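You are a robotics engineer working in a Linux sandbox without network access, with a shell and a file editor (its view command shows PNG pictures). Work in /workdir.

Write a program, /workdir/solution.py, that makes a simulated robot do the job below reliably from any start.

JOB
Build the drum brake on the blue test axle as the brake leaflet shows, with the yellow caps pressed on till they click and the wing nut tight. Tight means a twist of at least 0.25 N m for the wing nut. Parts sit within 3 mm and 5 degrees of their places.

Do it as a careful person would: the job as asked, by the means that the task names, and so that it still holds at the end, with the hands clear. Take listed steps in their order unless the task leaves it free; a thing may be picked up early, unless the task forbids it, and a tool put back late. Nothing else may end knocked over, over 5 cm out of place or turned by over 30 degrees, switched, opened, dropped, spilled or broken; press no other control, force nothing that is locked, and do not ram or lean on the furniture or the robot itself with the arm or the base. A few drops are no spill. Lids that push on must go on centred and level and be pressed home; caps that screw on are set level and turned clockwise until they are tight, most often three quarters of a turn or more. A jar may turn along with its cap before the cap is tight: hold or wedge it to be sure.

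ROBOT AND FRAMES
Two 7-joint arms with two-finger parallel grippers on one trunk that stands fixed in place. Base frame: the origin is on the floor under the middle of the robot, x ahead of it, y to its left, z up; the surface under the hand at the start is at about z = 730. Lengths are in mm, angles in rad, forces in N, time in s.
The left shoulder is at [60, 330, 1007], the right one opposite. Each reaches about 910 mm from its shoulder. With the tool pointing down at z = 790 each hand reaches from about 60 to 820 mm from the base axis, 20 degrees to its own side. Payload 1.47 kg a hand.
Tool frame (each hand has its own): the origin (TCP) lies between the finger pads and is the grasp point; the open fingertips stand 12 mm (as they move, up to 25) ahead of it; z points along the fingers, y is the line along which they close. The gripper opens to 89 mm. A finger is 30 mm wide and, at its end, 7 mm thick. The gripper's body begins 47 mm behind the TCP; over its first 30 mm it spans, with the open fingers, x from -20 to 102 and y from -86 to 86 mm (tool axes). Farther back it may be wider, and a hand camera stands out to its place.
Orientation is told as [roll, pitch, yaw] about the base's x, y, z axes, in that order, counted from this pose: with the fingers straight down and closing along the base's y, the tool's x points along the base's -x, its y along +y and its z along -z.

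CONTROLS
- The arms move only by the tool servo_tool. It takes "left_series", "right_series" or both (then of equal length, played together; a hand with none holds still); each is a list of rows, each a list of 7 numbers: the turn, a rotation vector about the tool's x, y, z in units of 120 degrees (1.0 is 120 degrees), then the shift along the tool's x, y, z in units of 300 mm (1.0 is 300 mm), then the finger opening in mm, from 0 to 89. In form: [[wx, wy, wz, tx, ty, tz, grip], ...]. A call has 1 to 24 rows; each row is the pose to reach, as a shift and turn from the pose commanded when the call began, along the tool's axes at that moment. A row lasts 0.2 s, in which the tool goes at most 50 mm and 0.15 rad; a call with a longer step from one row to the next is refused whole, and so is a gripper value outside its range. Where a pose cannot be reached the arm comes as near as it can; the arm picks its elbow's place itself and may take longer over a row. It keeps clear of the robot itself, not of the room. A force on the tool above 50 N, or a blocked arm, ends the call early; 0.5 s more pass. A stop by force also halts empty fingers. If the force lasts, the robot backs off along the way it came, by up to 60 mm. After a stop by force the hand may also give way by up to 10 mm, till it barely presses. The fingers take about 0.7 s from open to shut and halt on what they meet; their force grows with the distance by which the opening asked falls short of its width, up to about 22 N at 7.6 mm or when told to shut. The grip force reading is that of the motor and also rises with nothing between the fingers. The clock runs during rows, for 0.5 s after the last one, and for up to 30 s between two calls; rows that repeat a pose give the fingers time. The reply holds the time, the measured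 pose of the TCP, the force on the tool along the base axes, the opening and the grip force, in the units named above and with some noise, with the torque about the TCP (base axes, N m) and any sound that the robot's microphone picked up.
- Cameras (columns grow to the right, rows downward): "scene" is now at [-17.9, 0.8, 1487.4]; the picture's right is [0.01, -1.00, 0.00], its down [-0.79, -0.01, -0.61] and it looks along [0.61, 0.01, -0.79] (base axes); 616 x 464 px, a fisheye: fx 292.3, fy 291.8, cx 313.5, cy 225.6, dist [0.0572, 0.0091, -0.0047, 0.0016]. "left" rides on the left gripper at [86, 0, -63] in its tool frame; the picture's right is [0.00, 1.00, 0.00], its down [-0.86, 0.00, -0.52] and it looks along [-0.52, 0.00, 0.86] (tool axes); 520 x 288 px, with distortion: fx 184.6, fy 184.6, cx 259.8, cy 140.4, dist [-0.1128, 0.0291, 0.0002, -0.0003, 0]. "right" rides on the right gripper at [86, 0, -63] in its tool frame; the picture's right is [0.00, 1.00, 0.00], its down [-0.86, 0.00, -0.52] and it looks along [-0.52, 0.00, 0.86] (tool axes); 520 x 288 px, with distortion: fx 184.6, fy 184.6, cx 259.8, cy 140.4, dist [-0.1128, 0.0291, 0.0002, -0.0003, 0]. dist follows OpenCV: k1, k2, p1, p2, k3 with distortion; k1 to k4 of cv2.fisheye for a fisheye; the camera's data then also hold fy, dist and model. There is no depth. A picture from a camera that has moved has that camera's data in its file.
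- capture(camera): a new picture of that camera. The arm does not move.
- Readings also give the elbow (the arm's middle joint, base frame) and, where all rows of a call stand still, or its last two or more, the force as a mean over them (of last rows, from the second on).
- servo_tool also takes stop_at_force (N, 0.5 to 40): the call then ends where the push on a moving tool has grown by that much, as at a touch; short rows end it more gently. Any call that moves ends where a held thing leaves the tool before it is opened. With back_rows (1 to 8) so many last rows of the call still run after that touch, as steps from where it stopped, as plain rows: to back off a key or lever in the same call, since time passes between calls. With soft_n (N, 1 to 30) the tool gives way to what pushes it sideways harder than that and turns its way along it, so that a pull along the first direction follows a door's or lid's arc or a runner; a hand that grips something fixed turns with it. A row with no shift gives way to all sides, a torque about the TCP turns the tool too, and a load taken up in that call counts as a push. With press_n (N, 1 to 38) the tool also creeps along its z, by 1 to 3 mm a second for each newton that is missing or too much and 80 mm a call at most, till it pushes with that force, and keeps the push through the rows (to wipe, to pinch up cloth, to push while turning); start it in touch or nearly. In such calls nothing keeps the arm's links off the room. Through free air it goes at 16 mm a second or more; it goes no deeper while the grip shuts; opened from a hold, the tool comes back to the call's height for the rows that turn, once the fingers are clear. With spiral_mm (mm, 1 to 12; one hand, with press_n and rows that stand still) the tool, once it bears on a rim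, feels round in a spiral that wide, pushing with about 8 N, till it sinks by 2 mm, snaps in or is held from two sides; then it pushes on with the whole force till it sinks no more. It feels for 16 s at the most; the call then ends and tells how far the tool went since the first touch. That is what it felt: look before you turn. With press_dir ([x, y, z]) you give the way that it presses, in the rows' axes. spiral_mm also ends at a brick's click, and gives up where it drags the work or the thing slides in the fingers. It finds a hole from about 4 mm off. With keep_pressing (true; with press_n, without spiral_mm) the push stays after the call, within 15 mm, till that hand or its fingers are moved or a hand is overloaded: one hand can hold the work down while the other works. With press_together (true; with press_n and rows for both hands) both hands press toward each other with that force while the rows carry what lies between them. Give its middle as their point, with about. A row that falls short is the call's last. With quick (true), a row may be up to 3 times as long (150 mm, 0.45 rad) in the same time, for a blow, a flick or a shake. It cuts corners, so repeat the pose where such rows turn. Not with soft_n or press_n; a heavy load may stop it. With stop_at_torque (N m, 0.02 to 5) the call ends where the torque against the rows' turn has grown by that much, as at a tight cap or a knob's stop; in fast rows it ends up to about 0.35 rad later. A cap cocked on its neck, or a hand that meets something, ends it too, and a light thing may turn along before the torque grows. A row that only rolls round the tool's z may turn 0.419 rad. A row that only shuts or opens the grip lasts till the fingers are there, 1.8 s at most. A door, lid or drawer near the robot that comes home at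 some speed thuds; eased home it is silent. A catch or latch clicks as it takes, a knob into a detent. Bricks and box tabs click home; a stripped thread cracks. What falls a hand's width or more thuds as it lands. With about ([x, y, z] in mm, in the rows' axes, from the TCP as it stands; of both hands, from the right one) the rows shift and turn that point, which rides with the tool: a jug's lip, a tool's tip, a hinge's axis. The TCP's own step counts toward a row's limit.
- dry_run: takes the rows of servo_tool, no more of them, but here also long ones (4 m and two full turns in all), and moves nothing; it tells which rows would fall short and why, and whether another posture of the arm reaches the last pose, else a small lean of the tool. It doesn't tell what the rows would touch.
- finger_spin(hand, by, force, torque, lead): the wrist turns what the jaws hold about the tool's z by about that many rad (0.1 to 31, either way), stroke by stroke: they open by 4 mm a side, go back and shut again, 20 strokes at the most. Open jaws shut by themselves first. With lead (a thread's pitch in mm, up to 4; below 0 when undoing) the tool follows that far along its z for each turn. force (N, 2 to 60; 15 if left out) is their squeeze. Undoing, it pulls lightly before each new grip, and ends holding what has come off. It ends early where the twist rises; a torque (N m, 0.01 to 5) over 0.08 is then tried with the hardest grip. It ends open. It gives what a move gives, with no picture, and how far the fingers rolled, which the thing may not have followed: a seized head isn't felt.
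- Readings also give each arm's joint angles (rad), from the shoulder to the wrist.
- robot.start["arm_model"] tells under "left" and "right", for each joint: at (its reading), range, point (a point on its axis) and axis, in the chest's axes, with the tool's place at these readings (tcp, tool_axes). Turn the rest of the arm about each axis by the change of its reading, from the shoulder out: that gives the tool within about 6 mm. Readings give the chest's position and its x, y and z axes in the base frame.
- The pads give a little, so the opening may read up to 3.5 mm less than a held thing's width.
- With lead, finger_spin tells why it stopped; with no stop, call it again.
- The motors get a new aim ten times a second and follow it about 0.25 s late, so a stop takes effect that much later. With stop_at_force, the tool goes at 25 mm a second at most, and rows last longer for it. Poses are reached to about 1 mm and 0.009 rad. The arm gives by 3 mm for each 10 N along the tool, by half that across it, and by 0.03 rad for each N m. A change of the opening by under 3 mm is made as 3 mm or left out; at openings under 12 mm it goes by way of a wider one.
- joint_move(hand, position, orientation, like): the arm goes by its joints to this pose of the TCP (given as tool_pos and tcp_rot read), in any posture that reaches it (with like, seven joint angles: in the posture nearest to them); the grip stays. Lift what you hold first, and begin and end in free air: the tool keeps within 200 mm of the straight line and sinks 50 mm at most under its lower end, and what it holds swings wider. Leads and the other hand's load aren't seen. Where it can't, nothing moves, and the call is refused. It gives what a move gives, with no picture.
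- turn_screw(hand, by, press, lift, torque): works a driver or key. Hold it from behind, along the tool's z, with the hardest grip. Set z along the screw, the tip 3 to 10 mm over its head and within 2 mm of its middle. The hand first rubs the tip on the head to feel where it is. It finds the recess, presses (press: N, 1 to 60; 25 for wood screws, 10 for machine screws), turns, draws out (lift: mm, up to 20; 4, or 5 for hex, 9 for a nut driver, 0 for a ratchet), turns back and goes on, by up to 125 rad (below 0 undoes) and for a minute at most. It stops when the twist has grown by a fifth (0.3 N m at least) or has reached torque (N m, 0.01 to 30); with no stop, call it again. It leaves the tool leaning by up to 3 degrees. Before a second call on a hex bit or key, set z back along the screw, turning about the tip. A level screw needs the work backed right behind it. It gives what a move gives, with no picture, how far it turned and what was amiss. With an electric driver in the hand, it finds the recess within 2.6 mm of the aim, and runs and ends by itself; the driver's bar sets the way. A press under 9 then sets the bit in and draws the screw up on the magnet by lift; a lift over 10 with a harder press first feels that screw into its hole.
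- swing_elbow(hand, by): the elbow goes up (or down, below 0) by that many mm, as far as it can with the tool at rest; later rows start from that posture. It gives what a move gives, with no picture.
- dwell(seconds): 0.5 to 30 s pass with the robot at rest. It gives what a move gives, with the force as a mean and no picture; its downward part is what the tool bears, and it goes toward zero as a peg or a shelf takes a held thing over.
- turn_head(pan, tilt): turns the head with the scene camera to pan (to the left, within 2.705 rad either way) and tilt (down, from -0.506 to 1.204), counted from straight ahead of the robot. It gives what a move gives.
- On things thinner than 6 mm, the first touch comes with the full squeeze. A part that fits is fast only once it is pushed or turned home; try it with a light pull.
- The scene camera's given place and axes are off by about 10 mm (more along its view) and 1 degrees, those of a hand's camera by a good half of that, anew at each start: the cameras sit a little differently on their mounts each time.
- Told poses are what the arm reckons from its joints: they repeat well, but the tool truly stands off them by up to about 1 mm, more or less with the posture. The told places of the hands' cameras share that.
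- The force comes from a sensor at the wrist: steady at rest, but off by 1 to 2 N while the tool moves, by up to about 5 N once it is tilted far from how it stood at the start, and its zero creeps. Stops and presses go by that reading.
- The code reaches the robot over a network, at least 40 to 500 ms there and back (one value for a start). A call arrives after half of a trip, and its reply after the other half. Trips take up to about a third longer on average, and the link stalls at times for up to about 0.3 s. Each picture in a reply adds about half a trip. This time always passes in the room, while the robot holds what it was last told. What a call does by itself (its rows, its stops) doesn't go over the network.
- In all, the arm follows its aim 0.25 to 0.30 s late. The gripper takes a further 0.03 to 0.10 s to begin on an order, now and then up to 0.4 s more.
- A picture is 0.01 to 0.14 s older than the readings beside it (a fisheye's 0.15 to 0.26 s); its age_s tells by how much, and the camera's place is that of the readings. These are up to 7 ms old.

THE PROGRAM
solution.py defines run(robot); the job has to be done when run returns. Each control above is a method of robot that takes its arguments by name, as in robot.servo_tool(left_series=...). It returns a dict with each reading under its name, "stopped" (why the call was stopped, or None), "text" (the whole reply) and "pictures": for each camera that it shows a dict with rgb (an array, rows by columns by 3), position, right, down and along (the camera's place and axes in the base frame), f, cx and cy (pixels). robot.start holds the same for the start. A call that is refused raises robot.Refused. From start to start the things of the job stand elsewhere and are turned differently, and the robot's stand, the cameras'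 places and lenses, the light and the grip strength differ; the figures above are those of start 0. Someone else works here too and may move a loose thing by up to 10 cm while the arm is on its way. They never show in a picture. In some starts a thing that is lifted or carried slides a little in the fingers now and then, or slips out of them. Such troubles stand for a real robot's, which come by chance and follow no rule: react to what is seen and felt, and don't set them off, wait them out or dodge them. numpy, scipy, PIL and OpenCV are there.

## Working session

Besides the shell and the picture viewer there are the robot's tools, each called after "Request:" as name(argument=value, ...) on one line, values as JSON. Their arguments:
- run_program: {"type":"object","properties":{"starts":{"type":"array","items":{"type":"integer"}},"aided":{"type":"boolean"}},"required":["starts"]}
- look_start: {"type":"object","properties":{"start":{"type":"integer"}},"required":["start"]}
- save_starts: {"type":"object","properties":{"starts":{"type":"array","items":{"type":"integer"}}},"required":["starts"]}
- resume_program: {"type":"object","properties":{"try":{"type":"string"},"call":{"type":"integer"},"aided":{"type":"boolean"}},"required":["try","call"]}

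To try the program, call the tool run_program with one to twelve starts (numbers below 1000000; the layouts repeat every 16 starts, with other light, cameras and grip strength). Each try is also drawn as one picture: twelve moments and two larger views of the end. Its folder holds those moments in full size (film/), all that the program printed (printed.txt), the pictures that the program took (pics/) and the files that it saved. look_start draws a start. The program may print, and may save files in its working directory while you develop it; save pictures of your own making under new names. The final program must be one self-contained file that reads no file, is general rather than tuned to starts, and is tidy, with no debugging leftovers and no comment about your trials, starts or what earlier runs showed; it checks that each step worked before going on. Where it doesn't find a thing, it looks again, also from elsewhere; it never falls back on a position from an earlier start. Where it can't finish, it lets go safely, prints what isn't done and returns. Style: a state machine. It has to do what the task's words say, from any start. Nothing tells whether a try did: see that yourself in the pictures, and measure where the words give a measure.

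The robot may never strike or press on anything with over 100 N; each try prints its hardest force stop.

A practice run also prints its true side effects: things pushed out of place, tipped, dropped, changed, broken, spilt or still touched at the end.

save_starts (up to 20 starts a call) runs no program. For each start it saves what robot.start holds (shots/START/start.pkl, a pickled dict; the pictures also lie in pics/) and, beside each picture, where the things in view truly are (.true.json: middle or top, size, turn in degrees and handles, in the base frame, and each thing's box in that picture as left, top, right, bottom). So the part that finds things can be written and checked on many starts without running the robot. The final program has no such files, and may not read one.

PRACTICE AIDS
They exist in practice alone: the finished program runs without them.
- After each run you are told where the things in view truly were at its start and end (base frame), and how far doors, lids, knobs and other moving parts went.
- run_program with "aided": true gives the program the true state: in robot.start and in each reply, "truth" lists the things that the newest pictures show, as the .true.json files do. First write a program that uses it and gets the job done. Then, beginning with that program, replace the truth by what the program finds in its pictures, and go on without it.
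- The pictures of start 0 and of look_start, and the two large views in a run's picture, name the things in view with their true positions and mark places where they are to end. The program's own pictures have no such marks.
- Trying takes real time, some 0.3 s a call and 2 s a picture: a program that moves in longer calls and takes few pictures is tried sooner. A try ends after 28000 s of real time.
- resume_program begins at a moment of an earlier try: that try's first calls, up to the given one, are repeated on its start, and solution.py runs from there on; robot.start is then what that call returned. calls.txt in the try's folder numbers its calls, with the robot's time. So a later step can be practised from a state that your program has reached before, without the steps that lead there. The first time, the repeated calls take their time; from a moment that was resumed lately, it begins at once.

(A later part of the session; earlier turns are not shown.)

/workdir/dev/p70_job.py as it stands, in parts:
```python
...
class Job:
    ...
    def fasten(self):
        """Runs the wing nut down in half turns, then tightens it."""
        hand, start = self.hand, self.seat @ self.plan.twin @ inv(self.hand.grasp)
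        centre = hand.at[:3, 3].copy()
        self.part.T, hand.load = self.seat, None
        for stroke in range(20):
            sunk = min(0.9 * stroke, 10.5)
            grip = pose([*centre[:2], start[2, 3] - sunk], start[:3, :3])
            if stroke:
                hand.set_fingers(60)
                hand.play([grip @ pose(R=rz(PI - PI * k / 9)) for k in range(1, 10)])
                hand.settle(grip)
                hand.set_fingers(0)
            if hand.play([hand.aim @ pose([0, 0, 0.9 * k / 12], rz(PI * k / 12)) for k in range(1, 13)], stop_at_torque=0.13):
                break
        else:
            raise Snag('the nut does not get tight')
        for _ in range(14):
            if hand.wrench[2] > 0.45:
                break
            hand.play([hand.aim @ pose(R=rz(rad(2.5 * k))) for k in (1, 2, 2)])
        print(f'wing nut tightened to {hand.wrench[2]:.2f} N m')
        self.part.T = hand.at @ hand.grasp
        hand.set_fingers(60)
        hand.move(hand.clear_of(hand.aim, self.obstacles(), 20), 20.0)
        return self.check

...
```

```bash
cd /workdir/runs/025_start96; grep "^     #\|^INSERT\|^FASTEN" trace.txt | grep -v "{} 3 \|{} 24" | sed 's/stopped in row/STOP/; s/(left hand): //; s/(right hand): //; s/stop_at_//; s/  */ /g' | cut -c1-130 | awk '/FASTEN/{f=1} {if(!f || n++%7==0 || /STOP/) print}' ; tail -22 trace.txt | head -14 | cut -c1-130
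```

```text
INSERT #147 t185 cpu5 plate
 #150 {} 6 [ 0.1 0.5 149.6] F [-0.1 0.1 -2.5] M [-20. -10. -10.] w 26.1 
 #152 {'force': 6} 3 [ -0. 0.1 144.7] F [-0.1 0. -2.5] M [ 0. -10. 0.] w 26.1 
 #155 {'force': 3.5} 10 [ 0.9 -0.1 139. ] F [ 0.8 -1.1 -0.2] M [-60. -30. 0.] w 26.1 STOP 8 the force 
 #156 {'force': 7} 16 [ 0.8 0.1 83.3] F [ 1.4 -3.3 1. ] M [-110. -90. -10.] w 26.1 
 #157 {'force': 7} 8 [ 0.8 0.6 76.5] F [ 1.3 -3.2 1.1] M [-110. -50. -10.] w 26.1 
 #158 {'force': 7} 4 [ 0.9 0.2 66.6] F [ 0.7 -3.3 0.8] M [-150. -40. -10.] w 26.1 
 #159 {'force': 5} 5 [ 0.6 0.5 64.6] F [ 0.7 -2.3 0.7] M [-80. -30. -10.] w 26.1 STOP 5 the force 
 #160 {} 1 [ 0.6 0.5 64.6] F [ 0.7 -2.3 0.6] M [-80. -50. -10.] w 26.1 
 #162 {} 1 [ 0.9 0.2 69.8] F [0. 0.2 2.6] M [-30. 0. -10.] w 37.4 
 #163 {} 4 [ 0.6 0.1 147.3] F [-0.2 0. 2.3] M [-10. -40. -10.] w 37.4 
INSERT #209 t273 cpu10 cam
 #211 {} 13 [ -0.6 -43.2 100.6] F [-0.1 0.1 -0.5] M [-20. 0. -10.] w 8.2 
 #213 {'force': 6} 3 [ -0.5 -43.3 95.6] F [ 0. 0.1 -0.6] M [-30. 30. 0.] w 8.2 
 #218 {'force': 3.5} 10 [ 0.8 -42.9 87.7] F [-0.1 -0.1 0.1] M [ 0. -20. 0.] w 8.2 
 #219 {'force': 7} 5 [ 0. -42.2 73. ] F [-0.1 -0.1 0. ] M [ 0. -10. 0.] w 8.2 
 #220 {'force': 5} 5 [ 0.8 -42.4 71. ] F [-0.4 0.1 1.8] M [-10. -10. 0.] w 8.2 STOP 5 the force 
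 #221 {} 1 [ 0.8 -42.5 71. ] F [ 0.1 -0.1 0.7] M [-10. 0. 0.] w 8.2 
 #223 {} 1 [ 0.6 -42.5 75.5] F [-0.3 -0.1 0.5] M [ 0. -20. 0.] w 17.9 
 #224 {} 2 [ 0.5 -42.5 99.2] F [ 0. -0.1 0.4] M [-10. 0. 10.] w 17.9 
INSERT #276 t363 cpu15 leading shoe
 #278 {} 17 [ 50. 1.6 158.1] F [-0.1 0. -0.8] M [ 0. -10. 0.] w 10.1 
 #280 {'force': 6} 13 [ 50.7 1.7 108.6] F [ 0.1 0.1 -0.7] M [-10. -10. 10.] w 10.1 
 #285 {'force': 3.5} 10 [ 50.8 1.4 100.4] F [0. 0.1 0.1] M [-10. 20. 10.] w 10.1 
 #286 {'force': 7} 2 [ 50.9 1.4 100.2] F [0.1 0.1 0.1] M [-10. 30. 10.] w 10.1 
 #287 {'force': 7} 8 [50.9 1.5 93.1] F [ 0.2 -0.3 -0.1] M [ 10. 30. -20.] w 10.1 
 #289 {'force': 7} 5 [50.2 0.3 78.9] F [0.2 0. 0. ] M [ 10. 30. -20.] w 10.1 
 #290 {'force': 5} 6 [50. 0.7 75.3] F [0.3 0.2 1.3] M [ 10. 30. -10.] w 10.1 
 #292 {} 1 [50. 0.6 78.6] F [ 0.1 -0.1 0.7] M [ 40. 40. -10.] w 15.2 
 #293 {} 2 [ 49.5 0.3 100.6] F [0. 0.1 0.6] M [ 0. 20. -20.] w 15.2 
INSERT #343 t462 cpu21 trailing shoe
 #345 {} 16 [-51.5 0. 157.3] F [ 0.1 -0.4 -0.8] M [ 60. 20. -10.] w 10.1 
 #347 {'force': 6} 13 [-51.2 0. 108. ] F [ 0.1 -0.2 -0.4] M [ 30. 10. -10.] w 10.1 
 #349 {'force': 3.5} 10 [-51.5 0.1 99.8] F [0.7 0.6 1. ] M [ 0. -110. 60.] w 10.1 
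 #350 {'force': 7} 2 [-51.5 0. 99.8] F [0.7 0.8 1.2] M [ -10. -120. 70.] w 10.1 
 #351 {'force': 7} 8 [-51.3 0.1 91.8] F [-0.1 0.3 -0.4] M [ 0. -60. 20.] w 10.1 
 #353 {'force': 7} 5 [-50.6 -1. 78.4] F [-0.2 -0.2 -0.2] M [ 20. -40. 20.] w 10.1 
 #354 {'force': 5} 6 [-50.2 -1. 74.6] F [-0.1 0. 0.3] M [-10. -30. 10.] w 10.1 
 #356 {} 1 [-50.1 -1.1 77.1] F [0.2 0.1 0.3] M [-30. 10. 0.] w 15.2 
 #357 {} 2 [-50.5 -1.4 100.9] F [ 0.2 -0.3 0.3] M [40. 10. 10.] w 15.2 
INSERT #488 t667 cpu39 spring
 #490 {} 19 [ 0.1 -22.9 85.7] F [-0.1 -0.1 0.1] M [ 20. -20. 10.] w 79.2 
 #492 {} 1 [ 0.5 -22.2 76.6] F [ 0. -0.1 -0.2] M [ 0. 0. 20.] w 79.2 
 #496 {} 1 [ -0.2 -22.5 76.3] F [ 0. 0. -0.2] M [-20. 20. 0.] w 88.9 
 #497 {} 1 [ -0.6 -22.8 87.6] F [-0.3 0.1 -0.4] M [-20. -40. 0.] w 88.9 
INSERT #548 t754 cpu47 spring
 #550 {} 21 [ 0.9 22.3 84.3] F [ 0.1 -0.2 0. ] M [20. 0. 0.] w 79.2 
 #552 {} 1 [ 0.5 21.9 77.2] F [ 0.1 -0.4 0.2] M [ 70. 10. -10.] w 79.2 
 #556 {} 1 [ 0.3 21.8 77. ] F [ 0.4 -0.1 -0.3] M [40. 30. 10.] w 88.9 
 #557 {} 1 [ 0.3 21.6 86.9] F [ 0.1 -0.2 0. ] M [40. 0. 10.] w 88.9 
INSERT #612 t843 cpu53 link
 #614 {} 13 [ 1.1 42.2 100.2] F [-0.1 -0.2 -0.2] M [ 30. -10. 0.] w 42.9 
 #616 {'force': 6} 3 [ 0.8 42.2 95.7] F [ 0. 0. -0.3] M [ 0. 0. 10.] w 42.9 
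 #619 {'force': 3.5} 10 [-0.1 41.8 87.4] F [-0.1 0. -0.1] M [-10. -20. 10.] w 42.9 
 #620 {'force': 7} 3 [-0.2 41.8 83. ] F [ 0. -0.2 0.1] M [20. 0. 10.] w 42.9 
 #621 {'force': 5} 5 [-0.4 42.4 80.6] F [-1. -0.7 3.3] M [ 0. -10. 20.] w 42.9 
 #623 {} 1 [-0.1 41.9 82.3] F [ 0. -0.2 -0.3] M [30. 0. 0.] w 52.6 
 #624 {} 2 [ -0.2 42.5 105.5] F [-0.1 -0.5 -0.1] M [ 70. -20. 0.] w 52.6 
INSERT #680 t942 cpu60 cap
 #682 {} 18 [ 13.2 41.5 105.4] F [ 0.1 0.1 -0.1] M [-10. 20. 0.] w 14.8 
 #684 {'force': 6} 3 [ 13.3 41.7 100.5] F [0. 0. 0.] M [0. 0. 0.] w 14.8 
 #689 {'force': 3.5} 10 [12.6 40.6 91.4] F [0.4 0. 0.1] M [-10. 30. 0.] w 14.8 
 #690 {'force': 17} 13 [12.6 43.3 87. ] F [ 2.2 -1.4 7.1] M [-30. -10. -10.] w 14.8 
 #691 {'force': 26} 5 [12.6 43.6 86.3] F [ 2.2 -2.4 11.1] M [-50. 60. -10.] w 14.8 
 #694 {} 1 [12.3 40.5 85.7] F [ 0. -0.2 0.2] M [50. 0. 0.] w 24.6 
INSERT #751 t1046 cpu67 cap
 #753 {} 21 [-13.6 41.4 104.8] F [-0.3 0.3 0.1] M [-30. -50. 0.] w 14.8 
 #755 {'force': 6} 3 [-13.7 41.6 98.7] F [-0.5 0.1 0.2] M [ 0. -70. 0.] w 14.8 
 #760 {'force': 3.5} 10 [-13.5 41.5 93.2] F [ 0.2 0. -0.1] M [10. 30. 0.] w 14.8 STOP 9 the force 
 #761 {} 1 [-12.7 41.6 96.7] F [0. 0. 0.2] M [ 0. 10. 0.] w 14.8 
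 #764 {'force': 3.5} 10 [-13.3 41.8 90.4] F [ 0. -0.1 0.4] M [10. 10. 0.] w 14.8 
 #765 {'force': 17} 13 [-14.5 43.3 86.6] F [0.5 0. 8.7] M [-40. -40. 10.] w 14.8 
 #766 {'force': 26} 5 [-14.8 43.3 85.7] F [ 0. -1.7 10.9] M [-60. 30. 30.] w 14.8 snap
 #769 {} 1 [-13.1 42.2 85.2] F [0. 0.2 0.5] M [-40. 0. 0.] w 25.0 
INSERT #825 t1163 cpu76 sleeve
 #827 {} 12 [ -0.4 0.2 159.7] F [-0.1 -0.2 -0.5] M [ 30. -10. -10.] w 21.8 
 #829 {'force': 6} 3 [ -0.3 0.4 154.9] F [-0.2 -0.2 -0.4] M [ 20. -20. -10.] w 21.8 
 #834 {'force': 3.5} 10 [ -0.2 -0.4 145.9] F [ 0.1 -0.1 0.1] M [ 0. 30. 0.] w 21.8 
 #835 {'force': 7} 15 [-0.2 0. 91.4] F [0.3 0. 0.1] M [-20. -20. 0.] w 21.8 
 #836 {'force': 5} 5 [ 0.2 -0.2 89.6] F [ 0. -0.1 0.7] M [ 0. 20. 10.] w 21.8 STOP 5 the force 
 #837 {} 1 [-0.2 -0.1 90.6] F [-0.1 -0.1 0. ] M [ 0. 10. 10.] w 21.8 
 #839 {} 1 [ 0.1 -0.2 94.2] F [-0.2 0.1 0.4] M [-30. -20. 10.] w 32.0 
INSERT #891 t1254 cpu83 drum
 #893 {} 15 [ 0. 1.1 184.1] F [ 0.1 -0.3 -3.6] M [40. 30. 10.] w 29.6 
 #895 {'force': 6} 10 [ -0.3 -0.1 145.2] F [ 0. -0.3 -3.2] M [30. 20. 10.] w 29.6 
 #900 {'force': 3.5} 10 [ -0.4 -0. 136.5] F [ 0.3 -0.4 0.2] M [-30. -10. 10.] w 29.6 
 #901 {'force': 7} 4 [ -0.2 0.1 125.2] F [ 0.3 -0.5 0.3] M [-30. -10. 10.] w 29.6 
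 #902 {'force': 7} 8 [ -0.1 0.2 119.2] F [ 0.4 -0.2 0. ] M [-30. 0. 10.] w 29.6 
 #903 {'force': 7} 4 [ -0.2 0.3 108.5] F [ 0.1 -0.3 0. ] M [-10. 0. 10.] w 29.6 
 #904 {'force': 5} 5 [ -0.1 0.3 106.4] F [ 0.1 -0.1 0.7] M [-20. 10. 10.] w 29.6 STOP 4 the force 
 #905 {} 1 [ -0.3 0.3 107.1] F [ 0.2 -0.2 0. ] M [-20. 30. 10.] w 29.6 
 #907 {} 1 [ -0.4 0.1 110.8] F [0. 0. 3.5] M [ 0. -10. 10.] w 39.4 
 #908 {} 2 [ 0.4 0.2 146.9] F [0.3 0. 3.5] M [ 0. 30. 10.] w 39.4 
INSERT #957 t1350 cpu90 washer
 #959 {} 12 [ -0.8 -0.4 141. ] F [ 0.1 0.3 -0.4] M [-40. 10. -10.] w 30.0 
 #961 {'force': 6} 3 [ -1. -0.3 136.3] F [ 0.2 0.2 -0.4] M [-20. 40. 0.] w 30.0 
 #966 {'force': 3.5} 10 [ -0.9 0.7 132.5] F [-0.3 -0.5 0.5] M [ 60. -20. -10.] w 30.0 STOP 7 the force 
 #967 {} 1 [ -0.6 0.6 135.3] F [-0.1 -0.4 -0.1] M [ 60. -10. 0.] w 30.0 
 #970 {'force': 3.5} 10 [ -0.8 0.4 132.4] F [-0.2 -0.3 0.6] M [50. 10. 0.] w 30.0 STOP 6 the force 
 #971 {} 1 [ -0.8 0.3 135.4] F [-0.1 -0.1 0. ] M [ 10. -10. 0.] w 30.0 
 #976 {'force': 3.5} 10 [ -0.6 -0.4 132.3] F [-0.1 0.4 0.4] M [-70. 20. 0.] w 30.0 STOP 6 the force 
 #977 {} 1 [ -0.7 -0.6 135.6] F [-0.3 0.3 -0.3] M [-60. -50. 0.] w 30.0 
 #979 {'force': 3.5} 10 [ 0.4 -0.5 127.5] F [ 0.2 -0.7 0. ] M [-20. 40. 0.] w 30.0 
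 #980 {'force': 7} 4 [ 0.5 -0.2 119.8] F [-0.2 -3.5 1.1] M [-50. 50. 0.] w 30.0 
 #981 {'force': 5} 4 [ 0.4 -0.3 116.9] F [ 0.1 -0.5 0.4] M [-20. 0. 0.] w 30.0 
 #983 {} 1 [ -0.7 -0.8 121.2] F [ 0.2 -0.3 0. ] M [ 40. 30. -10.] w 40.2 
 #984 {} 2 [ 0.3 -0.6 147.2] F [ 0.2 -0.3 0.3] M [40. 20. 0.] w 40.2 
INSERT #1041 t1473 cpu94 nut
 #1044 {} 11 [ -1.2 1.4 144. ] F [-0.3 0. -0.6] M [ 10. -30. 0.] w 23.0 
 #1046 {'force': 6} 3 [ -1.3 1.6 138.7] F [ 0. 0. -0.5] M [20. 10. 0.] w 23.0 
 #1051 {'force': 3.5} 10 [ -0.1 -0.2 133.3] F [ 0.1 -0.6 2.6] M [70. 40. 0.] w 23.0 
FASTEN #1051 t1491 cpu95 nut
 #1067 {'torque': 0.13} 12 [ 1.2 0.7 129.4] F [ 2.3 -1.8 1. ] M [-70. -30. 40.] w 22.6 
 #1091 {} 9 [ -0.5 -0.6 126.7] F [0.1 0.2 0.4] M [-20. 10. 0.] w 60.1 
 #1112 {'torque': 0.13} 12 [ 0.6 0.4 123.6] F [ 0.8 -3. 0.8] M [ 30. -50. 40.] w 22.6 
 #1125 {'torque': 0.13} 12 [ -0.3 0.4 122.8] F [-0.2 0.4 0.1] M [-30. 20. -30.] w 22.6 STOP 6 the torqu 
     #1126 {} 3 [ -0.2   0.4 122.8] F [0.5 0.1 0.1] M [ 0. 30. 80.] w 22.6  
     #1127 {} 3 [ -0.2   0.6 122.8] F [0.  0.1 0. ] M [ 10. -40.  10.] w 22.2  
     #1128 {} 3 [ -0.1   0.6 122.8] F [0.  0.2 0. ] M [-30.  10. -60.] w 21.4  
     #1129 {} 3 [ -0.1   0.7 122.8] F [ 0.2 -0.2  0.2] M [  0. -10. 120.] w 21.1  
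     #1130 {} 3 [ -0.1   0.8 122.8] F [ 0.3 -0.2  0.1] M [ 10.  30. 160.] w 21.1  
     #1131 {} 3 [ -0.    0.8 122.8] F [2.6 1.6 0.1] M [-50.  40. 180.] w 21.1  
     #1132 {} 3 [  0.1   0.8 122.8] F [ 0.2 -0.2  0.5] M [  0. -40. 200.] w 21.4  
     #1133 {} 3 [  0.2   0.8 122.8] F [ 0.3 -0.2  0.4] M [-90.  10. 340.] w 21.4  
     #1134 {} 3 [  0.2   0.7 122.8] F [0.6 0.7 0.2] M [-140.   20.  360.] w 21.8  
     #1135 {} 3 [  0.3   0.5 122.8] F [ 0.9  0.8 -0.1] M [-120.   40.  510.] w 21.8  
   PRINT wing nut tightened to 0.51 N m
     #1136 {} 3 [  0.4   0.5 122.9] F [-0.3  0.1  0.2] M [-20. -40.  10.] w 60.1  
     #1137 {} 2 [  0.1  -0.5 146.7] F [ 0.1 -0.1  0. ] M [10. 20. 10.] w 60.1  
CHECK #1137 t1653 cpu95 nut
```

```bash
cd /workdir/runs/025_start96; ls -la --time-style=full-iso . ../024_start96 | grep -E "solution|film.png"; sed -n '/^INSERT #680/,/^CHECK/p' trace.txt | cut -c1-140 | tail -8; grep -A3 "^PICK #387" trace.txt; grep -n "pic" trace.txt | sed -n '40,46p'; ls pics | wc -l; du -sh /workdir/runs
```

```text
-rw-r--r--  1 agent agent 1352336 1970-01-01 00:00:00.000000000 +0000 film.png
-rw-r--r--  1 agent agent  335796 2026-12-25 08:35:28.214957427 +0000 solution.py
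-rw-r--r--  1 agent agent 1428267 1970-01-01 00:00:00.000000000 +0000 film.png
-rw-r--r--  1 agent agent  335268 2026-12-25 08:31:15.209382512 +0000 solution.py
     #689 {'stop_at_force': 3.5} 10 [12.6 40.6 91.4] F [0.4 0.  0.1] M [-10.  30.   0.] w 14.8  
     #690 {'stop_at_force': 17} 13 [12.6 43.3 87. ] F [ 2.2 -1.4  7.1] M [-30. -10. -10.] w 14.8  
     #691 {'stop_at_force': 26} 5 [12.6 43.6 86.3] F [ 2.2 -2.4 11.1] M [-50.  60. -10.] w 14.8  
     #692 {} 3 [12.5 42.8 87.1] F [ 1.8 -1.   7.3] M [-30.   0.   0.] w 14.8  
     #693 {} 3 [12.5 42.  88.1] F [0.1 0.1 0.2] M [ 0. 10.  0.] w 24.6  snap
     #694 {} 1 [12.3 40.5 85.7] F [ 0.  -0.2  0.2] M [50.  0.  0.] w 24.6  
     #695 {} 3 [ 13.   41.6 139.8] F [ 0.1  0.2 -0.1] M [-30.  20. -20.] w 24.6  
CHECK #695 t968 cpu60 cap
PICK #387 t531 cpu29 spring
     pic 390 left
     pic 393 left
     pic 396 left
129:     pic 307 right
130:     pic 310 right
131:     pic 313 right
136:     pic 316 right
137:     pic 319 right
138:     pic 322 right
141:     pic 326 right
376
550M	/workdir/runs
```

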